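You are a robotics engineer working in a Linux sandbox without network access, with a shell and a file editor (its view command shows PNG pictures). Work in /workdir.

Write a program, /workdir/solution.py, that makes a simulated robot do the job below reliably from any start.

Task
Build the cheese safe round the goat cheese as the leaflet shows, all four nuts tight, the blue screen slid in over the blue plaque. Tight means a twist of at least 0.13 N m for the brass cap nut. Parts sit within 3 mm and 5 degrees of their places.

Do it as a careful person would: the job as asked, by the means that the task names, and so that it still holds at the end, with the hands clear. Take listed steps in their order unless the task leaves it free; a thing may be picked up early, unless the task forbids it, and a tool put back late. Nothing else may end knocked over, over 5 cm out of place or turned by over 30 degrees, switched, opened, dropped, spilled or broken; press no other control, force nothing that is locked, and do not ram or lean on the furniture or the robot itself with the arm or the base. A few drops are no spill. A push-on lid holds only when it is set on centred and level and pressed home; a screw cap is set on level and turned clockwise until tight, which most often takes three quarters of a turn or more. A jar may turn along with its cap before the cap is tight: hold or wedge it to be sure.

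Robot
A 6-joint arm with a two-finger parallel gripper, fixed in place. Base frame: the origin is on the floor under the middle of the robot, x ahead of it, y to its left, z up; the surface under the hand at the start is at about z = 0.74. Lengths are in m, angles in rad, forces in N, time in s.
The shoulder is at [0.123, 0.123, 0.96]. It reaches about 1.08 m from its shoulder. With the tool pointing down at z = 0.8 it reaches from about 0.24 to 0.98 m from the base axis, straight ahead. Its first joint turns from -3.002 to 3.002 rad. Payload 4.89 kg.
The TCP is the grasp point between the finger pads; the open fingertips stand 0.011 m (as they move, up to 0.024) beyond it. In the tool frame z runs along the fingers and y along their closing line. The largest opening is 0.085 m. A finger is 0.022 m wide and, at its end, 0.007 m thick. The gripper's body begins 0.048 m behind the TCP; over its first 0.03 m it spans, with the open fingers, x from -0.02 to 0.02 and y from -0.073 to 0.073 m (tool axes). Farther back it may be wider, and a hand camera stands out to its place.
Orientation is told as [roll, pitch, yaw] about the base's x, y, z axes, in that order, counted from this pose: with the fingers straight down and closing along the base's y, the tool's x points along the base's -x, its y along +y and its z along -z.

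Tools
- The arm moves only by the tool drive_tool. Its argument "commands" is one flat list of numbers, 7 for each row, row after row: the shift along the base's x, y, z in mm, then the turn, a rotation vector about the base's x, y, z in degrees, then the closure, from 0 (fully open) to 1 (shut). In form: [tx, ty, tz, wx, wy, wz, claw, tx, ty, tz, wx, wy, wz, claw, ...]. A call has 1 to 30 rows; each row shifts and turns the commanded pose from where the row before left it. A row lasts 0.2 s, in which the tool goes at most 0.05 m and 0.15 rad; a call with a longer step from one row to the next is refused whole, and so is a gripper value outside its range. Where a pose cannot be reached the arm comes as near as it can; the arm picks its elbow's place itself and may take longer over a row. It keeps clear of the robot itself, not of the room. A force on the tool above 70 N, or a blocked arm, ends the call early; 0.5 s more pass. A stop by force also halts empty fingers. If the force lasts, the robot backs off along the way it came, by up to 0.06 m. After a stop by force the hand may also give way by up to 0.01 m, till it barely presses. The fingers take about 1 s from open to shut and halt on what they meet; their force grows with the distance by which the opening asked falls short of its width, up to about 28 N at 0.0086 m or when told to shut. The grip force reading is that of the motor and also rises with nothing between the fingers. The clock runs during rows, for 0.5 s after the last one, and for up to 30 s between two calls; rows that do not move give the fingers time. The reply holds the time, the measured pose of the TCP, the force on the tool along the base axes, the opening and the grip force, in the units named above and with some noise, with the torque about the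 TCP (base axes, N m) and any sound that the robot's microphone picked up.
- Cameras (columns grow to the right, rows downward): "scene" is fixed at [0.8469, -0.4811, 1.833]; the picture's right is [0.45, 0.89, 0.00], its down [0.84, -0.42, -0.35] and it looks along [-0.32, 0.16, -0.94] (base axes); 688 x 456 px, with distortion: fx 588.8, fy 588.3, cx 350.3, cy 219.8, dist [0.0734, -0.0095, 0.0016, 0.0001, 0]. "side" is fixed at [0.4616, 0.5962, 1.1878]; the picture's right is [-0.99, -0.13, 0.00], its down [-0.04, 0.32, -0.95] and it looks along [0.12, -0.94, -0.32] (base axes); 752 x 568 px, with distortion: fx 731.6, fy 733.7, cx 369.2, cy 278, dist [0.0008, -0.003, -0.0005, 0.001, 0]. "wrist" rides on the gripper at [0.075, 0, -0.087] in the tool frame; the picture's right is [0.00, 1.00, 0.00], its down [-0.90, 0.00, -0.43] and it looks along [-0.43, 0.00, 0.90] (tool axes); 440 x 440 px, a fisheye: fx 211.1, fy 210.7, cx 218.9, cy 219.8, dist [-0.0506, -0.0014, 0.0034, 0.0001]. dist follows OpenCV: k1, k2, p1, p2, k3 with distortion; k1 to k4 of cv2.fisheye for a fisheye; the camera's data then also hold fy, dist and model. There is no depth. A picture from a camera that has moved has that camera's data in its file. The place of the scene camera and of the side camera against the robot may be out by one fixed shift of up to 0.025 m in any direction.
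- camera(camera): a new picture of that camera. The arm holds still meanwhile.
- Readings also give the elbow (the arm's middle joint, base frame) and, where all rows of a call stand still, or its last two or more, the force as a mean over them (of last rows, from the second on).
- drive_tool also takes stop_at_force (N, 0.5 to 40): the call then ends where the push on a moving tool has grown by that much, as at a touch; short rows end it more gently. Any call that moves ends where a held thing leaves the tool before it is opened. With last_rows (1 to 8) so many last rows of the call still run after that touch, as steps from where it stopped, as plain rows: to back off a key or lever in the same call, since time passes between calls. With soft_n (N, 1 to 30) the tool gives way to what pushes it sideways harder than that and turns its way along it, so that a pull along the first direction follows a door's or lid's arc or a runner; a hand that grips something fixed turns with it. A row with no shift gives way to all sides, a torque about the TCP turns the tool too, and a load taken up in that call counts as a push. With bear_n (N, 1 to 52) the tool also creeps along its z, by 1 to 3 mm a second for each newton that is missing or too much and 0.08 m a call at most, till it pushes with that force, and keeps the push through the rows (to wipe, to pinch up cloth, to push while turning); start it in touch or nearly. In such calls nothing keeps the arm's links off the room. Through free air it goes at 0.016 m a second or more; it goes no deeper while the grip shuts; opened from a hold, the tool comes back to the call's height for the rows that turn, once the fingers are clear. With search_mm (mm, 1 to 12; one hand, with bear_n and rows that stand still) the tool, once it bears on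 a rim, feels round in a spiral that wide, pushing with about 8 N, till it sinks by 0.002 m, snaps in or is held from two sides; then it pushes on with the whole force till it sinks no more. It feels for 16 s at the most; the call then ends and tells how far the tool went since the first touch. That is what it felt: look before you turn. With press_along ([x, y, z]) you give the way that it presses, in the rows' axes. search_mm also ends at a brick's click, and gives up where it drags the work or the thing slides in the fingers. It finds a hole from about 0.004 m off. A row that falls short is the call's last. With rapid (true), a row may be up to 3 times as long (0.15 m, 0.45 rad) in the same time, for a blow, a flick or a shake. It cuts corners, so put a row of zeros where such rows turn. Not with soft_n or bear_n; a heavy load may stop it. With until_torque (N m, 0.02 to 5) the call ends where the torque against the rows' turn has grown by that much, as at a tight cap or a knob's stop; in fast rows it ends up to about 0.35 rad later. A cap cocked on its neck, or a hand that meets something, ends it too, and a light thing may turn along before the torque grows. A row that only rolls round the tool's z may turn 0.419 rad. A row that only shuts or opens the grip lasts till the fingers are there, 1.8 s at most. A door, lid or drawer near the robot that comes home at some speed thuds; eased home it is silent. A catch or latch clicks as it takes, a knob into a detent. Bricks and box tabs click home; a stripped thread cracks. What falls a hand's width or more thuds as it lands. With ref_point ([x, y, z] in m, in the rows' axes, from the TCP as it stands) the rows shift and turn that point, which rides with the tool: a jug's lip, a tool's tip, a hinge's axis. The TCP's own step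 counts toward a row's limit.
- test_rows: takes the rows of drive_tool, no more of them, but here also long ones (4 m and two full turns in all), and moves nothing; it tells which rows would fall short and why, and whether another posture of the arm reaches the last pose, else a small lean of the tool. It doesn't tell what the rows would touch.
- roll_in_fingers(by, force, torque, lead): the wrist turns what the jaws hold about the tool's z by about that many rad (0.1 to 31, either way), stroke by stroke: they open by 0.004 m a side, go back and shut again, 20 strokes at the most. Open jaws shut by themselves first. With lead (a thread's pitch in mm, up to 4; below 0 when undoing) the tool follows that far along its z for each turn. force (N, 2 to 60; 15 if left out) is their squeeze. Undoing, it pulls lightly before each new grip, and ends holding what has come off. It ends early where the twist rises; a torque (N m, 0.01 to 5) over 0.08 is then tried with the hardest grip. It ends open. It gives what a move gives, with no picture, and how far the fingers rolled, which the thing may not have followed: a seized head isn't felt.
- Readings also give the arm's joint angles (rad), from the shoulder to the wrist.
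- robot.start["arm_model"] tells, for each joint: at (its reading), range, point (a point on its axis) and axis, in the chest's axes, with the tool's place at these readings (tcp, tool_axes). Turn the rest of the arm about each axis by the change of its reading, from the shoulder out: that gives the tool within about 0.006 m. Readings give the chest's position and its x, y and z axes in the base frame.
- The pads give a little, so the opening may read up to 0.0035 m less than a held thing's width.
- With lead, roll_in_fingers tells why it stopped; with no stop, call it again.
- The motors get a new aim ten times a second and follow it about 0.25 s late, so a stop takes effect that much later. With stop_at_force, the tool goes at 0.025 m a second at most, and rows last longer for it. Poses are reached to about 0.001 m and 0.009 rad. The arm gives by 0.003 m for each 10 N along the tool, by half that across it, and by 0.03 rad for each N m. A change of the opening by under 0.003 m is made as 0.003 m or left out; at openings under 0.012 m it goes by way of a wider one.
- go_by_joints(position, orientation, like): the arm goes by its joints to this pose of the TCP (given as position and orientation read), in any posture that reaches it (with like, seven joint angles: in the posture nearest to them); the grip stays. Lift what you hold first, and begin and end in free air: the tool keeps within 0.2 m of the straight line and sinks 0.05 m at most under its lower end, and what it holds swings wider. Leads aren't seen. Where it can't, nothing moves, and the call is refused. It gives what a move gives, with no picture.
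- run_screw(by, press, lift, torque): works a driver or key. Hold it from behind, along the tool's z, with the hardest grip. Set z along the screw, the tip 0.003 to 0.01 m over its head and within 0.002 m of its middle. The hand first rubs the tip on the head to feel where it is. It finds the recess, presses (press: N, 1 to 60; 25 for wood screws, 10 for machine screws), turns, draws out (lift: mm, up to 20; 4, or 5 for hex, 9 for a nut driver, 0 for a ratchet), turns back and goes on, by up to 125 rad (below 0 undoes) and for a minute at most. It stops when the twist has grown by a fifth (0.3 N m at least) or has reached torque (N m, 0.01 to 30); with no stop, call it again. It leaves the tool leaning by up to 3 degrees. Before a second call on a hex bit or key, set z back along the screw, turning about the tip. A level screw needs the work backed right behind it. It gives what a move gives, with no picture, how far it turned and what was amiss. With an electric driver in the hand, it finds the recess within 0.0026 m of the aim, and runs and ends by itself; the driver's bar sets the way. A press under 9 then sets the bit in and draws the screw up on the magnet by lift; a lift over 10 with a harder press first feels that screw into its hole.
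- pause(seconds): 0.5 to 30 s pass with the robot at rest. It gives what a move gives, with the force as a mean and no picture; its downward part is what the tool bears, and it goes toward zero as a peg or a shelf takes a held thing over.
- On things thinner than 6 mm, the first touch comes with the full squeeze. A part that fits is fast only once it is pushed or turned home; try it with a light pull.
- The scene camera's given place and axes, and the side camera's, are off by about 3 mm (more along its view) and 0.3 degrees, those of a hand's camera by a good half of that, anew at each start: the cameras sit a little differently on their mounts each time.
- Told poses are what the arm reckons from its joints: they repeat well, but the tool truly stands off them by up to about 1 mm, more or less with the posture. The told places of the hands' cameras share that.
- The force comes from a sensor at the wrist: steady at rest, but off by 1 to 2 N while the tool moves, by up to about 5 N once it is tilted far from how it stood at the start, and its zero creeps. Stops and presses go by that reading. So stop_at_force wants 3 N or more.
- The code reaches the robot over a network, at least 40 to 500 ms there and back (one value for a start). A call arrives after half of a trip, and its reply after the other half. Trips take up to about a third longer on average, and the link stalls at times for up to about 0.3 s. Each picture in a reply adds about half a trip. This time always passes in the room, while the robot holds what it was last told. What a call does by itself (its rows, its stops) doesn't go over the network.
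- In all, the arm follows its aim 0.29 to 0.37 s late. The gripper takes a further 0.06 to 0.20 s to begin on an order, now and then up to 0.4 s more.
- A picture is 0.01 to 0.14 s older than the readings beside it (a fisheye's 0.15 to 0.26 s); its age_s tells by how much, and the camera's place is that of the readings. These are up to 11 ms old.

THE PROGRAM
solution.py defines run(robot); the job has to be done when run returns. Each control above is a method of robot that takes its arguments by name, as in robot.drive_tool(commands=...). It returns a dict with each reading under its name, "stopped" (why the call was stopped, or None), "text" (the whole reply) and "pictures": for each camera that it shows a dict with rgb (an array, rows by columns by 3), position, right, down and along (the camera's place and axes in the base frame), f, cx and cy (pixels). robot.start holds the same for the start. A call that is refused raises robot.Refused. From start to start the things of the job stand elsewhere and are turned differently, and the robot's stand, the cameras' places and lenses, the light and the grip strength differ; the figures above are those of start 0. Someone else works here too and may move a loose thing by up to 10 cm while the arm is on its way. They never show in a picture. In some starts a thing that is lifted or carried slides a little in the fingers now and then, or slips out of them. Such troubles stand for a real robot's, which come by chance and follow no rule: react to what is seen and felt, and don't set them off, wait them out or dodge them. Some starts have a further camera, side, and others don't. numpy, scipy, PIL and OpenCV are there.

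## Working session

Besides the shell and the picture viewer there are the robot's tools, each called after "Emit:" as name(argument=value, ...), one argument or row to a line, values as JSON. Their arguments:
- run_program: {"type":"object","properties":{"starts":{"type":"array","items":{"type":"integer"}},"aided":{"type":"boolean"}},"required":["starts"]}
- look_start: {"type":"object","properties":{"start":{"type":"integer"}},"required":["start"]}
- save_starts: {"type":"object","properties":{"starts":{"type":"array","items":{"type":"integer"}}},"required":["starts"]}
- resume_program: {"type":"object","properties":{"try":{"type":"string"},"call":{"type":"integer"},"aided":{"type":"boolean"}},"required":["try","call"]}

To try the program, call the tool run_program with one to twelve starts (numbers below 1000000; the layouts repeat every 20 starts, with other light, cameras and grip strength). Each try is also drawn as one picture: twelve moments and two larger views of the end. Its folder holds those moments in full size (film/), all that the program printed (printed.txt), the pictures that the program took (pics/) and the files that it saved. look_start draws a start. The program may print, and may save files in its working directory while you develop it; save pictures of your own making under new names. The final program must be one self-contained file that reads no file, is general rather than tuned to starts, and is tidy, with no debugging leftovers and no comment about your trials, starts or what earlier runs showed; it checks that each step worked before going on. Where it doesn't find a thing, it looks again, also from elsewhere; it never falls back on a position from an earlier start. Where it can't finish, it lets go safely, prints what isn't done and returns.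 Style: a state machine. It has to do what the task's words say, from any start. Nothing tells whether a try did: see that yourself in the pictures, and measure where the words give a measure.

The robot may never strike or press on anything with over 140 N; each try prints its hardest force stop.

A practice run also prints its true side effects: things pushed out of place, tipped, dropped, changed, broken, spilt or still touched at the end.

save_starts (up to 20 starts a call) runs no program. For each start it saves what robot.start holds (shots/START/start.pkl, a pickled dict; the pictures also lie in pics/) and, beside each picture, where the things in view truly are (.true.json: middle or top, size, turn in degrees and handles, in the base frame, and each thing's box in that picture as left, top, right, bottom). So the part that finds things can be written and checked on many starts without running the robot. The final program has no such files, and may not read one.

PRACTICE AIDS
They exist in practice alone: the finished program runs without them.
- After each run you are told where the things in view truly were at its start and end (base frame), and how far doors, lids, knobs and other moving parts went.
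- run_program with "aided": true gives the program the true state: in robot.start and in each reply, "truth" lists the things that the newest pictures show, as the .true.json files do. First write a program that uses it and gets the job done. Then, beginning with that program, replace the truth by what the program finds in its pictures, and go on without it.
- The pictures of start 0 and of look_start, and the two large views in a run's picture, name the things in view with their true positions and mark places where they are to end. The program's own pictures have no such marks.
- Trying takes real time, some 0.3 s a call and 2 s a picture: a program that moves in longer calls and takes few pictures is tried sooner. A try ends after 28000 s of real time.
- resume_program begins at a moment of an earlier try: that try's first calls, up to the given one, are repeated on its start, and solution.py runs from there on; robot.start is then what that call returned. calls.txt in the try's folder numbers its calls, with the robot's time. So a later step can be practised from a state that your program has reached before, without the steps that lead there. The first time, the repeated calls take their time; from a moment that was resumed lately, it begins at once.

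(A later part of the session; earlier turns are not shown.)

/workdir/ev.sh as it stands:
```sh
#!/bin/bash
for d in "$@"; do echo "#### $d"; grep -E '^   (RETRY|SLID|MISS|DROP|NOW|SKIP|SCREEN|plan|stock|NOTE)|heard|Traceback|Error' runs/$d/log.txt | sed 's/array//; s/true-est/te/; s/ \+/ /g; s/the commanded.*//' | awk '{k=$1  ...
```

Emit:
run_program(
  starts=[504,505,506,507,508,509,510,511,619,616,617,618],
  aided=true,
)

```text
start 504: the program ran to its end; ended at 1516 s after 448 calls; force stops 0; side effects: none; picture: runs/061_start504/film.png
truly, at the start (base frame, m): cheese safe base middle [0.428, -0.361, 0.817], turned 47.0 degrees; grooved post middle [0.533, -0.243, 0.802], turned -144.0 degrees; grooved post middle [0.867, -0.093, 0.802], turned 104.0 degrees; grooved post middle [0.71, -0.386, 0.802], turned -96.0 degrees; grooved post middle [0.549, -0.501, 0.802], turned -4.0 degrees; fly screen middle [0.598, -0.168, 0.805], turned -36.0 degrees; fly screen middle [0.62, -0.137, 0.805], turned -36.0 degrees; fly screen middle [0.642, -0.106, 0.805], turned -36.0 degrees; blue sliding screen middle [0.665, -0.075, 0.824], turned -36.0 degrees; slotted roof board middle [0.201, -0.518, 0.758], turned -137.0 degrees; dry goat cheese middle [0.272, -0.695, 0.756], turned -97.0 degrees; brass cap nut middle [0.389, -0.535, 0.751], turned 19.0 degrees; brass cap nut middle [0.479, -0.525, 0.751], turned -46.0 degrees; brass cap nut middle [0.489, -0.601, 0.751], turned 146.0 degrees; brass cap nut middle [0.098, -0.755, 0.751], turned 131.0 degrees
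truly, at the end (base frame, m): cheese safe base middle [0.429, -0.36, 0.817], turned 46.0 degrees; grooved post middle [0.426, -0.247, 0.816], turned -134.0 degrees; grooved post middle [0.431, -0.473, 0.816], turned 46.0 degrees; grooved post middle [0.316, -0.362, 0.816], turned -44.0 degrees; grooved post middle [0.542, -0.358, 0.816], turned 136.0 degrees; fly screen middle [0.484, -0.303, 0.818], turned -44.0 degrees; fly screen middle [0.374, -0.418, 0.818], turned -44.0 degrees; fly screen middle [0.371, -0.304, 0.818], turned -134.0 degrees; blue sliding screen middle [0.487, -0.416, 0.837], turned -134.0 degrees; slotted roof board middle [0.429, -0.36, 0.896], turned 46.0 degrees; dry goat cheese middle [0.429, -0.36, 0.774], turned -68.0 degrees; brass cap nut middle [0.542, -0.358, 0.898], turned -96.0 degrees; brass cap nut middle [0.432, -0.473, 0.898], turned 108.0 degrees; brass cap nut middle [0.427, -0.247, 0.898], turned -122.0 degrees; brass cap nut middle [0.316, -0.362, 0.898], turned 70.0 degrees; leaflet middle [0.596, -0.691, 0.873], turned -133.0 degrees
The cheese safe is built.

start 505: the program ran to its end; ended at 1866 s after 548 calls; force stops 0; side effects: none; picture: runs/061_start505/film.png
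truly, at the start (base frame, m): cheese safe base middle [0.507, -0.387, 0.817], turned 131.0 degrees; grooved post middle [0.631, -0.29, 0.802], turned 116.0 degrees; grooved post middle [0.669, -0.499, 0.802], turned -132.0 degrees; grooved post middle [0.883, -0.216, 0.802], turned 47.0 degrees; grooved post middle [0.708, -0.295, 0.802], turned 80.0 degrees; fly screen middle [0.698, -0.16, 0.805], turned -21.0 degrees; fly screen middle [0.711, -0.124, 0.805], turned -21.0 degrees; fly screen middle [0.725, -0.089, 0.805], turned -21.0 degrees; blue sliding screen middle [0.738, -0.053, 0.824], turned -21.0 degrees; slotted roof board middle [0.352, -0.585, 0.758], turned -134.0 degrees; dry goat cheese middle [0.122, -0.713, 0.756], turned 175.0 degrees; brass cap nut middle [0.344, -0.301, 0.751], turned -90.0 degrees; brass cap nut middle [0.556, -0.605, 0.751], turned 113.0 degrees; brass cap nut middle [0.212, -0.524, 0.751], turned -26.0 degrees; brass cap nut middle [0.463, -0.667, 0.751], turned -50.0 degrees
truly, at the end (base frame, m): cheese safe base middle [0.583, -0.409, 0.817], turned 156.0 degrees; grooved post middle [0.622, -0.516, 0.816], turned 66.0 degrees; grooved post middle [0.543, -0.304, 0.816], turned -116.0 degrees; grooved post middle [0.477, -0.45, 0.816], turned -24.0 degrees; grooved post middle [0.689, -0.37, 0.816], turned 155.0 degrees; fly screen middle [0.549, -0.483, 0.818], turned -24.0 degrees; fly screen middle [0.509, -0.377, 0.818], turned -114.0 degrees; fly screen middle [0.655, -0.443, 0.818], turned -115.0 degrees; blue sliding screen middle [0.616, -0.337, 0.837], turned -24.0 degrees; slotted roof board middle [0.582, -0.409, 0.896], turned 156.0 degrees; dry goat cheese middle [0.683, -0.202, 0.756], turned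 -126.0 degrees; brass cap nut middle [0.623, -0.515, 0.898], turned -111.0 degrees; brass cap nut middle [0.477, -0.449, 0.898], turned -40.0 degrees; brass cap nut middle [0.689, -0.369, 0.898], turned 36.0 degrees; brass cap nut middle [0.543, -0.303, 0.898], turned 90.0 degrees
The cheese safe is built.

start 506: the program ran to its end; ended at 1387 s after 387 calls; force stops 0; side effects: none; picture: runs/061_start506/film.png
truly, at the start (base frame, m): cheese safe base middle [0.337, -0.4, 0.817], turned -62.0 degrees; grooved post middle [0.402, -0.223, 0.802], turned 26.0 degrees; grooved post middle [0.644, -0.331, 0.802], turned -149.0 degrees; grooved post middle [0.492, -0.303, 0.802], turned 73.0 degrees; grooved post middle [0.617, -0.403, 0.802], turned -124.0 degrees; fly screen middle [0.568, -0.238, 0.805], turned -46.0 degrees; fly screen middle [0.595, -0.212, 0.805], turned -46.0 degrees; fly screen middle [0.622, -0.185, 0.805], turned -46.0 degrees; blue sliding screen middle [0.65, -0.159, 0.824], turned -46.0 degrees; slotted roof board middle [0.173, -0.625, 0.758], turned 137.0 degrees; dry goat cheese middle [0.289, -0.896, 0.756], turned 160.0 degrees; brass cap nut middle [0.472, -0.614, 0.751], turned -65.0 degrees; brass cap nut middle [0.565, -0.482, 0.751], turned 140.0 degrees; brass cap nut middle [0.364, -0.678, 0.751], turned 145.0 degrees; brass cap nut middle [0.043, -0.733, 0.751], turned -27.0 degrees; leaflet middle [0.584, -0.719, 0.873], turned -130.0 degrees
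truly, at the end (base frame, m): cheese safe base middle [0.338, -0.398, 0.817], turned -62.0 degrees; grooved post middle [0.304, -0.506, 0.816], turned 28.0 degrees; grooved post middle [0.446, -0.432, 0.816], turned 118.0 degrees; grooved post middle [0.23, -0.365, 0.816], turned -62.0 degrees; grooved post middle [0.371, -0.29, 0.816], turned -152.0 degrees; fly screen middle [0.409, -0.361, 0.818], turned -62.0 degrees; fly screen middle [0.301, -0.328, 0.818], turned -152.0 degrees; fly screen middle [0.375, -0.469, 0.818], turned -152.0 degrees; blue sliding screen middle [0.267, -0.435, 0.837], turned -63.0 degrees; slotted roof board middle [0.338, -0.398, 0.896], turned -62.0 degrees; dry goat cheese middle [0.338, -0.399, 0.774], turned 172.0 degrees; brass cap nut middle [0.23, -0.365, 0.898], turned 179.0 degrees; brass cap nut middle [0.304, -0.506, 0.898], turned 86.0 degrees; brass cap nut middle [0.371, -0.29, 0.898], turned -132.0 degrees; brass cap nut middle [0.446, -0.432, 0.898], turned -2.0 degrees; leaflet middle [0.584, -0.719, 0.873], turned -130.0 degrees
The cheese safe is built.

start 507: the program ran to its end; ended at 1455 s after 371 calls; force stops 0; side effects: none; picture: runs/061_start507/film.png
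truly, at the start (base frame, m): cheese safe base middle [0.492, -0.486, 0.817], turned -133.0 degrees; grooved post middle [0.791, -0.462, 0.802], turned 154.0 degrees; grooved post middle [0.608, -0.3, 0.802], turned -72.0 degrees; grooved post middle [0.618, -0.62, 0.802], turned 125.0 degrees; grooved post middle [0.662, -0.376, 0.802], turned 70.0 degrees; fly screen middle [0.706, -0.211, 0.805], turned -66.0 degrees; fly screen middle [0.74, -0.196, 0.805], turned -66.0 degrees; fly screen middle [0.775, -0.18, 0.805], turned -66.0 degrees; blue sliding screen middle [0.81, -0.165, 0.824], turned -66.0 degrees; slotted roof board middle [0.287, -0.676, 0.758], turned -141.0 degrees; dry goat cheese middle [0.158, -0.831, 0.756], turned 121.0 degrees; brass cap nut middle [0.644, -0.58, 0.751], turned -121.0 degrees; brass cap nut middle [0.57, -0.657, 0.751], turned 98.0 degrees; brass cap nut middle [0.398, -0.785, 0.751], turned 44.0 degrees; brass cap nut middle [0.503, -0.714, 0.751], turned 31.0 degrees
truly, at the end (base frame, m): cheese safe base middle [0.493, -0.485, 0.817], turned -134.0 degrees; grooved post middle [0.606, -0.482, 0.816], turned 137.0 degrees; grooved post middle [0.38, -0.488, 0.816], turned -43.0 degrees; grooved post middle [0.49, -0.372, 0.816], turned -133.0 degrees; grooved post middle [0.497, -0.598, 0.816], turned 46.0 degrees; fly screen middle [0.548, -0.428, 0.818], turned -44.0 degrees; fly screen middle [0.438, -0.543, 0.818], turned -43.0 degrees; fly screen middle [0.551, -0.54, 0.818], turned -133.0 degrees; blue sliding screen middle [0.436, -0.43, 0.837], turned -133.0 degrees; slotted roof board middle [0.493, -0.485, 0.896], turned -134.0 degrees; dry goat cheese middle [0.492, -0.485, 0.774], turned 153.0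 degrees; brass cap nut middle [0.496, -0.598, 0.898], turned -2.0 degrees; brass cap nut middle [0.606, -0.482, 0.898], turned -94.0 degrees; brass cap nut middle [0.49, -0.372, 0.898], turned 152.0 degrees; brass cap nut middle [0.38, -0.488, 0.898], turned -72.0 degrees; leaflet middle [0.73, -0.744, 0.873], turned -129.0 degrees
The cheese safe is built.

start 508: the program ran to its end; ended at 1629 s after 470 calls; force stops 0; side effects: none; picture: runs/061_start508/film.png
truly, at the start (base frame, m): cheese safe base middle [0.432, 0.106, 0.817], turned -97.0 degrees; grooved post middle [0.362, -0.064, 0.802], turned 83.0 degrees; grooved post middle [0.612, 0.184, 0.802], turned 40.0 degrees; grooved post middle [0.641, 0.039, 0.802], turned -51.0 degrees; grooved post middle [0.456, 0.493, 0.802], turned -129.0 degrees; fly screen middle [0.547, 0.301, 0.805], turned -11.0 degrees; fly screen middle [0.554, 0.338, 0.805], turned -11.0 degrees; fly screen middle [0.561, 0.376, 0.805], turned -11.0 degrees; blue sliding screen middle [0.568, 0.413, 0.824], turned -11.0 degrees; slotted roof board middle [0.424, -0.264, 0.758], turned -84.0 degrees; dry goat cheese middle [0.382, -0.47, 0.756], turned 46.0 degrees; brass cap nut middle [0.643, -0.443, 0.751], turned -124.0 degrees; brass cap nut middle [0.508, -0.071, 0.751], turned -10.0 degrees; brass cap nut middle [0.563, -0.258, 0.751], turned 91.0 degrees; brass cap nut middle [0.608, -0.282, 0.751], turned 149.0 degrees; screen holder middle [0.558, 0.357, 0.756], turned -101.0 degrees
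truly, at the end (base frame, m): cheese safe base middle [0.424, 0.107, 0.817], turned -98.0 degrees; grooved post middle [0.493, 0.017, 0.816], turned 82.0 degrees; grooved post middle [0.334, 0.038, 0.816], turned -7.0 degrees; grooved post middle [0.355, 0.196, 0.816], turned -98.0 degrees; grooved post middle [0.514, 0.176, 0.816], turned 172.0 degrees; fly screen middle [0.414, 0.028, 0.818], turned -8.0 degrees; fly screen middle [0.434, 0.186, 0.818], turned -8.0 degrees; fly screen middle [0.503, 0.097, 0.818], turned 82.0 degrees; blue sliding screen middle [0.344, 0.117, 0.837], turned 82.0 degrees; slotted roof board middle [0.423, 0.106, 0.896], turned -98.0 degrees; dry goat cheese middle [0.426, 0.108, 0.774], turned 109.0 degrees; brass cap nut middle [0.335, 0.038, 0.898], turned 156.0 degrees; brass cap nut middle [0.514, 0.175, 0.898], turned -64.0 degrees; brass cap nut middle [0.493, 0.017, 0.898], turned 103.0 degrees; brass cap nut middle [0.356, 0.197, 0.898], turned -110.0 degrees; screen holder middle [0.558, 0.357, 0.756], turned -101.0 degrees
The cheese safe is built.

start 509: the program ran to its end; ended at 1457 s after 380 calls; force stops 0; side effects: none; picture: runs/061_start509/film.png
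truly, at the start (base frame, m): cheese safe base middle [0.511, -0.375, 0.817], turned -147.0 degrees; grooved post middle [0.615, -0.5, 0.802], turned 15.0 degrees; grooved post middle [0.873, -0.243, 0.802], turned 149.0 degrees; grooved post middle [0.791, -0.326, 0.802], turned 5.0 degrees; grooved post middle [0.577, -0.156, 0.802], turned -151.0 degrees; fly screen middle [0.724, -0.115, 0.805], turned -23.0 degrees; fly screen middle [0.738, -0.08, 0.805], turned -23.0 degrees; fly screen middle [0.753, -0.045, 0.805], turned -23.0 degrees; blue sliding screen middle [0.768, -0.01, 0.824], turned -23.0 degrees; slotted roof board middle [0.326, -0.553, 0.758], turned -130.0 degrees; dry goat cheese middle [0.079, -0.676, 0.756], turned 75.0 degrees; brass cap nut middle [0.668, -0.473, 0.751], turned -103.0 degrees; brass cap nut middle [0.294, -0.752, 0.751], turned -170.0 degrees; brass cap nut middle [0.465, -0.734, 0.751], turned 98.0 degrees; brass cap nut middle [0.154, -0.609, 0.751], turned -30.0 degrees
truly, at the end (base frame, m): cheese safe base middle [0.512, -0.374, 0.817], turned -147.0 degrees; grooved post middle [0.489, -0.484, 0.816], turned 34.0 degrees; grooved post middle [0.623, -0.397, 0.816], turned 123.0 degrees; grooved post middle [0.402, -0.35, 0.816], turned -57.0 degrees; grooved post middle [0.536, -0.263, 0.816], turned -147.0 degrees; fly screen middle [0.445, -0.417, 0.818], turned -57.0 degrees; fly screen middle [0.58, -0.33, 0.818], turned -57.0 degrees; fly screen middle [0.557, -0.44, 0.818], turned 33.0 degrees; blue sliding screen middle [0.469, -0.306, 0.837], turned 33.0 degrees; slotted roof board middle [0.513, -0.375, 0.896], turned -147.0 degrees; dry goat cheese middle [0.512, -0.373, 0.774], turned 123.0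 degrees; brass cap nut middle [0.536, -0.263, 0.898], turned 130.0 degrees; brass cap nut middle [0.623, -0.397, 0.898], turned -152.0 degrees; brass cap nut middle [0.402, -0.35, 0.898], turned 13.0 degrees; brass cap nut middle [0.488, -0.484, 0.898], turned -14.0 degrees; leaflet middle [0.781, -0.611, 0.873], turned -145.0 degrees
The cheese safe is built.

start 510: the program ran to its end; ended at 1590 s after 439 calls; force stops 0; side effects: none; picture: runs/061_start510/film.png
truly, at the start (base frame, m): cheese safe base middle [0.423, 0.179, 0.817], turned 83.0 degrees; grooved post middle [0.423, 0.476, 0.802], turned 125.0 degrees; grooved post middle [0.519, 0.417, 0.802], turned -81.0 degrees; grooved post middle [0.606, 0.142, 0.802], turned 151.0 degrees; grooved post middle [0.352, 0.381, 0.802], turned -3.0 degrees; fly screen middle [0.601, 0.481, 0.805], turned -6.0 degrees; fly screen middle [0.605, 0.518, 0.805], turned -6.0 degrees; fly screen middle [0.609, 0.556, 0.805], turned -6.0 degrees; blue sliding screen middle [0.613, 0.594, 0.824], turned -6.0 degrees; slotted roof board middle [0.417, -0.07, 0.758], turned -82.0 degrees; dry goat cheese middle [0.39, -0.323, 0.756], turned -139.0 degrees; brass cap nut middle [0.621, 0.016, 0.751], turned 42.0 degrees; brass cap nut middle [0.747, -0.217, 0.751], turned -132.0 degrees; brass cap nut middle [0.549, -0.311, 0.751], turned 30.0 degrees; brass cap nut middle [0.578, 0.082, 0.751], turned -39.0 degrees; screen holder middle [0.607, 0.537, 0.756], turned -96.0 degrees
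truly, at the end (base frame, m): cheese safe base middle [0.424, 0.174, 0.817], turned 82.0 degrees; grooved post middle [0.493, 0.084, 0.816], turned 83.0 degrees; grooved post middle [0.514, 0.243, 0.816], turned 173.0 degrees; grooved post middle [0.355, 0.264, 0.816], turned -98.0 degrees; grooved post middle [0.334, 0.106, 0.816], turned -8.0 degrees; fly screen middle [0.414, 0.094, 0.818], turned -7.0 degrees; fly screen middle [0.434, 0.254, 0.818], turned -7.0 degrees; fly screen middle [0.344, 0.184, 0.818], turned 83.0 degrees; blue sliding screen middle [0.503, 0.163, 0.837], turned 82.0 degrees; slotted roof board middle [0.424, 0.174, 0.896], turned 82.0 degrees; dry goat cheese middle [0.423, 0.175, 0.774], turned -70.0 degrees; brass cap nut middle [0.492, 0.084, 0.898], turned 36.0 degrees; brass cap nut middle [0.334, 0.106, 0.898], turned 133.0 degrees; brass cap nut middle [0.356, 0.265, 0.898], turned 138.0 degrees; brass cap nut middle [0.514, 0.243, 0.898], turned 175.0 degrees
The cheese safe is built.

start 511: the program ran to its end; ended at 1467 s after 388 calls; force stops 0; side effects: none; picture: runs/061_start511/film.png
truly, at the start (base frame, m): cheese safe base middle [0.522, -0.341, 0.817], turned -147.0 degrees; grooved post middle [0.86, -0.039, 0.802], turned 25.0 degrees; grooved post middle [0.807, 0.028, 0.802], turned -44.0 degrees; grooved post middle [0.614, -0.158, 0.802], turned -26.0 degrees; grooved post middle [0.755, -0.204, 0.802], turned -150.0 degrees; fly screen middle [0.671, -0.108, 0.805], turned -46.0 degrees; fly screen middle [0.698, -0.081, 0.805], turned -46.0 degrees; fly screen middle [0.726, -0.055, 0.805], turned -46.0 degrees; blue sliding screen middle [0.753, -0.029, 0.824],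 turned -46.0 degrees; slotted roof board middle [0.324, -0.614, 0.758], turned -138.0 degrees; dry goat cheese middle [0.14, -0.708, 0.756], turned 107.0 degrees; brass cap nut middle [0.546, -0.61, 0.751], turned 134.0 degrees; brass cap nut middle [0.569, -0.555, 0.751], turned -49.0 degrees; brass cap nut middle [0.472, -0.536, 0.751], turned 60.0 degrees; brass cap nut middle [0.189, -0.497, 0.751], turned 65.0 degrees
truly, at the end (base frame, m): cheese safe base middle [0.521, -0.342, 0.817], turned -147.0 degrees; grooved post middle [0.496, -0.452, 0.816], turned 32.0 degrees; grooved post middle [0.546, -0.231, 0.816], turned -147.0 degrees; grooved post middle [0.41, -0.317, 0.816], turned -57.0 degrees; grooved post middle [0.632, -0.366, 0.816], turned 122.0 degrees; fly screen middle [0.454, -0.384, 0.818], turned -58.0 degrees; fly screen middle [0.589, -0.298, 0.818], turned -58.0 degrees; fly screen middle [0.564, -0.409, 0.818], turned 32.0 degrees; blue sliding screen middle [0.479, -0.273, 0.837], turned 33.0 degrees; slotted roof board middle [0.522, -0.342, 0.896], turned -147.0 degrees; dry goat cheese middle [0.52, -0.341, 0.774], turned 140.0 degrees; brass cap nut middle [0.497, -0.452, 0.898], turned 121.0 degrees; brass cap nut middle [0.545, -0.231, 0.898], turned -17.0 degrees; brass cap nut middle [0.632, -0.366, 0.898], turned 57.0 degrees; brass cap nut middle [0.411, -0.317, 0.898], turned -29.0 degrees; screen holder middle [0.712, -0.068, 0.756], turned -136.0 degrees
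The cheese safe is built.

start 619: the program ran to its end; ended at 1443 s after 387 calls; force stops 0; side effects: none; picture: runs/061_start619/film.png
truly, at the start (base frame, m): cheese safe base middle [0.525, -0.395, 0.817], turned -27.0 degrees; grooved post middle [0.736, -0.36, 0.802], turned 19.0 degrees; grooved post middle [0.399, -0.273, 0.802], turned 163.0 degrees; grooved post middle [0.588, -0.142, 0.802], turned -49.0 degrees; grooved post middle [0.636, -0.177, 0.802], turned 7.0 degrees; fly screen middle [0.783, -0.204, 0.805], turned -26.0 degrees; fly screen middle [0.8, -0.17, 0.805], turned -26.0 degrees; fly screen middle [0.816, -0.136, 0.805], turned -26.0 degrees; blue sliding screen middle [0.833, -0.101, 0.824], turned -26.0 degrees; slotted roof board middle [0.267, -0.499, 0.758], turned 135.0 degrees; dry goat cheese middle [0.183, -0.647, 0.756], turned 148.0 degrees; brass cap nut middle [0.275, -0.72, 0.751], turned 108.0 degrees; brass cap nut middle [0.467, -0.569, 0.751], turned -54.0 degrees; brass cap nut middle [0.252, -0.777, 0.751], turned 94.0 degrees; brass cap nut middle [0.389, -0.645, 0.751], turned -177.0 degrees; leaflet middle [0.641, -0.642, 0.873], turned -136.0 degrees
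truly, at the end (base frame, m): cheese safe base middle [0.525, -0.393, 0.817], turned -27.0 degrees; grooved post middle [0.49, -0.286, 0.816], turned -117.0 degrees; grooved post middle [0.632, -0.359, 0.816], turned 153.0 degrees; grooved post middle [0.417, -0.428, 0.816], turned -27.0 degrees; grooved post middle [0.559, -0.501, 0.816], turned 62.0 degrees; fly screen middle [0.561, -0.323, 0.818], turned -27.0 degrees; fly screen middle [0.453, -0.357, 0.818], turned -117.0 degrees; fly screen middle [0.596, -0.43, 0.818], turned -117.0 degrees; blue sliding screen middle [0.488, -0.464, 0.837], turned -27.0 degrees; slotted roof board middle [0.525, -0.393, 0.896], turned -27.0 degrees; dry goat cheese middle [0.525, -0.393, 0.774], turned -164.0 degrees; brass cap nut middle [0.559, -0.501, 0.898], turned 125.0 degrees; brass cap nut middle [0.49, -0.286, 0.898], turned -25.0 degrees; brass cap nut middle [0.417, -0.428, 0.898], turned 50.0 degrees; brass cap nut middle [0.632, -0.359, 0.898], turned -146.0 degrees; leaflet middle [0.641, -0.642, 0.873], turned -136.0 degrees
The cheese safe is built.

start 616: the program ran to its end; ended at 1525 s after 409 calls; force stops 0; side effects: none; picture: runs/061_start616/film.png
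truly, at the start (base frame, m): cheese safe base middle [0.457, -0.333, 0.817], turned -136.0 degrees; grooved post middle [0.659, -0.267, 0.802], turned -26.0 degrees; grooved post middle [0.677, 0.021, 0.802], turned 173.0 degrees; grooved post middle [0.282, -0.254, 0.802], turned -71.0 degrees; grooved post middle [0.644, -0.372, 0.802], turned 20.0 degrees; fly screen middle [0.724, -0.11, 0.805], turned -68.0 degrees; fly screen middle [0.759, -0.096, 0.805], turned -68.0 degrees; fly screen middle [0.794, -0.082, 0.805], turned -68.0 degrees; blue sliding screen middle [0.829, -0.068, 0.824], turned -68.0 degrees; slotted roof board middle [0.212, -0.448, 0.758], turned -127.0 degrees; dry goat cheese middle [0.109, -0.602, 0.756], turned 58.0 degrees; brass cap nut middle [0.389, -0.591, 0.751], turned -72.0 degrees; brass cap nut middle [0.589, -0.398, 0.751], turned -59.0 degrees; brass cap nut middle [0.58, -0.464, 0.751], turned 25.0 degrees; brass cap nut middle [0.509, -0.512, 0.751], turned 100.0 degrees
truly, at the end (base frame, m): cheese safe base middle [0.456, -0.333, 0.817], turned -136.0 degrees; grooved post middle [0.343, -0.332, 0.816], turned -46.0 degrees; grooved post middle [0.569, -0.334, 0.816], turned 134.0 degrees; grooved post middle [0.457, -0.22, 0.816], turned -137.0 degrees; grooved post middle [0.455, -0.446, 0.816], turned 46.0 degrees; fly screen middle [0.513, -0.277, 0.818], turned -46.0 degrees; fly screen middle [0.399, -0.389, 0.818], turned -46.0 degrees; fly screen middle [0.511, -0.39, 0.818], turned -136.0 degrees; blue sliding screen middle [0.4, -0.276, 0.837], turned -136.0 degrees; slotted roof board middle [0.457, -0.333, 0.896], turned -135.0 degrees; dry goat cheese middle [0.455, -0.332, 0.774], turned 102.0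 degrees; brass cap nut middle [0.457, -0.22, 0.898], turned 32.0 degrees; brass cap nut middle [0.569, -0.334, 0.898], turned 88.0 degrees; brass cap nut middle [0.455, -0.446, 0.898], turned 77.0 degrees; brass cap nut middle [0.343, -0.332, 0.898], turned -29.0 degrees; leaflet middle [0.637, -0.627, 0.873], turned -143.0 degrees
The cheese safe is built.

start 617: the program ran to its end; ended at 1537 s after 390 calls; force stops 0; side effects: none; picture: runs/061_start617/film.png
truly, at the start (base frame, m): cheese safe base middle [0.365, -0.371, 0.817], turned -126.0 degrees; grooved post middle [0.518, -0.491, 0.802], turned 21.0 degrees; grooved post middle [0.617, -0.379, 0.802], turned -128.0 degrees; grooved post middle [0.703, -0.359, 0.802], turned 43.0 degrees; grooved post middle [0.665, -0.428, 0.802], turned 91.0 degrees; fly screen middle [0.5, -0.184, 0.805], turned -43.0 degrees; fly screen middle [0.526, -0.156, 0.805], turned -43.0 degrees; fly screen middle [0.552, -0.129, 0.805], turned -43.0 degrees; blue sliding screen middle [0.578, -0.101, 0.824], turned -43.0 degrees; slotted roof board middle [0.125, -0.525, 0.758], turned -128.0 degrees; dry goat cheese middle [0.181, -0.735, 0.756], turned 9.0 degrees; brass cap nut middle [0.45, -0.557, 0.751], turned -63.0 degrees; brass cap nut middle [0.373, -0.67, 0.751], turned -30.0 degrees; brass cap nut middle [0.278, -0.651, 0.751], turned 124.0 degrees; brass cap nut middle [0.347, -0.581, 0.751], turned -56.0 degrees; screen holder middle [0.539, -0.142, 0.756], turned -133.0 degrees
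truly, at the end (base frame, m): cheese safe base middle [0.366, -0.37, 0.817], turned -126.0 degrees; grooved post middle [0.385, -0.481, 0.816], turned 55.0 degrees; grooved post middle [0.347, -0.258, 0.816], turned -126.0 degrees; grooved post middle [0.478, -0.352, 0.816], turned 145.0 degrees; grooved post middle [0.254, -0.388, 0.816], turned -36.0 degrees; fly screen middle [0.413, -0.305, 0.818], turned -36.0 degrees; fly screen middle [0.32, -0.435, 0.818], turned -36.0 degrees; fly screen middle [0.431, -0.417, 0.818], turned -126.0 degrees; blue sliding screen middle [0.301, -0.323, 0.837], turned -126.0 degrees; slotted roof board middle [0.366, -0.369, 0.896], turned -125.0 degrees; dry goat cheese middle [0.365, -0.37, 0.774], turned 48.0 degrees; brass cap nut middle [0.347, -0.258, 0.898], turned -39.0 degrees; brass cap nut middle [0.254, -0.388, 0.898], turned -133.0 degrees; brass cap nut middle [0.477, -0.351, 0.898], turned 144.0 degrees; brass cap nut middle [0.384, -0.481, 0.898], turned -79.0 degrees; leaflet middle [0.553, -0.692, 0.873], turned -140.0 degrees
The cheese safe is built.

start 618: the program ran to its end; ended at 1454 s after 410 calls; force stops 0; side effects: none; picture: runs/061_start618/film.png
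truly, at the start (base frame, m): cheese safe base middle [0.398, -0.386, 0.817], turned -136.0 degrees; grooved post middle [0.441, -0.178, 0.802], turned -117.0 degrees; grooved post middle [0.646, -0.466, 0.802], turned 76.0 degrees; grooved post middle [0.267, -0.312, 0.802], turned 118.0 degrees; grooved post middle [0.583, -0.419, 0.802], turned 73.0 degrees; fly screen middle [0.689, -0.287, 0.805], turned -11.0 degrees; fly screen middle [0.696, -0.25, 0.805], turned -11.0 degrees; fly screen middle [0.703, -0.213, 0.805], turned -11.0 degrees; blue sliding screen middle [0.71, -0.175, 0.824], turned -11.0 degrees; slotted roof board middle [0.202, -0.54, 0.758], turned -135.0 degrees; dry goat cheese middle [0.378, -0.673, 0.756], turned -63.0 degrees; brass cap nut middle [0.47, -0.25, 0.751], turned 157.0 degrees; brass cap nut middle [0.17, -0.749, 0.751], turned 131.0 degrees; brass cap nut middle [0.147, -0.667, 0.751], turned 43.0 degrees; brass cap nut middle [0.594, -0.486, 0.751], turned -129.0 degrees
truly, at the end (base frame, m): cheese safe base middle [0.399, -0.386, 0.817], turned -136.0 degrees; grooved post middle [0.401, -0.273, 0.816], turned -136.0 degrees; grooved post middle [0.512, -0.389, 0.816], turned 134.0 degrees; grooved post middle [0.286, -0.384, 0.816], turned -46.0 degrees; grooved post middle [0.397, -0.499, 0.816], turned 45.0 degrees; fly screen middle [0.457, -0.332, 0.818], turned -46.0 degrees; fly screen middle [0.341, -0.442, 0.818], turned -46.0 degrees; fly screen middle [0.454, -0.444, 0.818], turned -136.0 degrees; blue sliding screen middle [0.344, -0.328, 0.837], turned -136.0 degrees; slotted roof board middle [0.399, -0.386, 0.896], turned -136.0 degrees; dry goat cheese middle [0.399, -0.385, 0.774], turned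 -50.0 degrees; brass cap nut middle [0.512, -0.388, 0.898], turned -147.0 degrees; brass cap nut middle [0.286, -0.384, 0.898], turned 67.0 degrees; brass cap nut middle [0.397, -0.499, 0.898], turned 40.0 degrees; brass cap nut middle [0.401, -0.273, 0.898], turned -8.0 degrees
The cheese safe is built.
```

```bash
cd /workdir; ls runs | grep ^061; W=150 ./ev.sh $(ls runs | grep ^061 | grep -E '505|508')
```

```text
061_start504
061_start505
061_start506
061_start507
061_start508
061_start509
061_start510
061_start511
061_start616
061_start617
061_start618
061_start619
#### 061_start505
 stock [4, 1, 3, 1, 4, 1] True
 RETRY post LIFT -> RECOVER #34 stopped in row 7: the held thing left the tool; 
 DROP post from [ 631.07 -290.23 35.45] origin [ 630.87 -290.03] base [ 507.21 -387.28] t 2.5
 NOW [([0.632, -0.29, 0.802], 0)]
 SLID post LIFT #70 (-0.1 0.1 13.9 | -1 -0 0) False te (([-0.5 , 0.21, 2.28]), 0)
 RETRY post LIFT -> PARK #70 it has slid in the fingers
 RETRY post LIFT -> RECOVER #82 stopped in row 7: the held thing left the tool; 
 DROP post from [ 707.86 -296.23 35.78] origin [ 707.56 -296.35] base [ 506.93 -387.18] t 2.6
 NOW [([0.707, -0.296, 0.802], 0)]
 SLID post ALIGN #156 (-0.1 0.0 2.5 | -0 -0 0) True te (([-0.37, -0.26, 0.88]), 1)
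 plan fly screen hold x -44 lean 0 None
 SCREEN OFF #291 [-0.78 0.59 6.87] 2
 SCREEN OFF #295 [-0.71 -0.41 6.57] 2
 SCREEN OFF #300 [-1.07 0.1 6.75] 2
 SCREEN OFF #305 [-0.38 0.43 6.66] 2
 SCREEN OFF #448 [-0.16 -0.26 3.7 ] 1
 SCREEN OFF #451 [-0.09 -0. 4.27] 0
 SCREEN OFF #456 [-0.47 0.54 4.14] 1
 SCREEN OFF #460 [-0.56 0.23 3.97] 1
 SCREEN OFF #464 [-1.05 -0.12 3.89] 1
 SCREEN OFF #471 [-1.14 -0.58 4.6 ] 1
 SCREEN OFF #476 [-1.37 -0.2 4.19] 1
 SCREEN OFF #483 [0. 0.11 3.81] 1
 SCREEN OFF #488 [-0.13 -0.65 4.24] 0
 RETRY blue screen SLIDE_IN -> PARK #492 it does not go in
 RETRY blue screen SQUARE_UP -> RECOVER #496 stopped in row 11: the held thing left the tool; 
 RETRY blue screen LOCATE -> SURVEY #502 it is not where it was
 stock [0, 0, 0, 0, 0, 0] True
 RETRY blue screen CHOOSE -> SURVEY #524 none is seen
 stock [0, 0, 0, 0, 0, 0] True
 RETRY blue screen CHOOSE -> SURVEY #547 none is seen
 SKIP blue screen
#### 061_start508
 stock [4, 1, 3, 1, 4, 1] True
 SLID post ALIGN #31 (-0.0 0.0 3.8 | 1 0 -0) True te (([ 0.11, -0.2 , -0.03]), 1)
 RETRY cheese ALIGN -> RECOVER #155 stopped in row 5: the held thing left the tool; 
 DROP cheese from [ 381.88 -469.24 146.64] origin [ 382.87 -469.75] base [429.01 104.62] t 4.5
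 NOW [([0.382, -0.471, 0.756], 0)]
 MISS cheese ALIGN #171 (0.0 0.0 0.0 | 0 0 0) True te (([ 0.04, -0.55, 2.9 ]), 0)
 MISS cheese ALIGN #176 (0.0 0.0 0.0 | 0 0 0) True te (([-0.05, 0.57, 2.76]), 0)
 plan fly screen hold x -44 lean 0 None
 SCREEN OFF #257 [ 0.36 -0.62 4.34] 0
 SCREEN OFF #260 [ 0.31 -0.46 4.75] 0
 SLID roof ALIGN #281 (-0.1 -0.2 5.2 | 1 -1 1) True te (([ 0.03, -0.11, 0.19]), 0)
 RETRY nut ALIGN -> RECOVER #303 stopped in row 4: the held thing left the tool; 
 DROP nut from [508.89 -70.81 128.9 ] origin [508.53 -70.46] base [429.06 104.58] t 4.4
 NOW [([0.519, -0.039, 0.749], 90)]
 plan nut hold x -7 lean -24 3
 RETRY nut APPROACH -> APPROACH #312 it is not as it seemed
 plan nut hold x -19 lean -120 None
 NOTE lying te [ 0.42 -1.09 0.4 ] 90 -24.0 66
 RETRY nut LIFT -> PARK #319 it has to be gripped anew
 RETRY nut APPROACH -> APPROACH #329 it is not as it seemed
 plan nut hold x -18 lean -45 None
 NOTE lying te [ 0.04 -0.12 0.4 ] 90 -60.0 29
 RETRY nut LIFT -> PARK #336 it has to be gripped anew
```

```bash
cd /workdir; wc -l src/*; cat ev.sh; cat mk.sh; cat build.sh
```

```text
   208 src/10_geometry.py
    77 src/20_parts.py
   385 src/30_vision.py
   339 src/40_detect.py
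   272 src/50_arm.py
   244 src/60_kinds.py
   756 src/70_job.py
  2281 total
#!/bin/bash
for d in "$@"; do echo "#### $d"; grep -E '^   (RETRY|SLID|MISS|DROP|NOW|SKIP|SCREEN|plan|stock|NOTE)|heard|Traceback|Error' runs/$d/log.txt | sed 's/array//; s/true-est/te/; s/ \+/ /g; s/the commanded.*//' | awk '{k=$1 $2 $3 $4; if(k==p && ($1=="RETRY"||$1=="SCREEN")) n++; else n=0; p=k; if(n<2) print}' | cut -c1-${W:-150}; done
#!/bin/bash
cd /workdir; ./build.sh; (cat core.py devshim.py; echo "RESUME=${1:-None}"; cat devjob.py $2) > solution.py; python3 -m py_compile solution.py
#!/bin/bash
cd /workdir; cat src/[0-9]*.py > core.py
```

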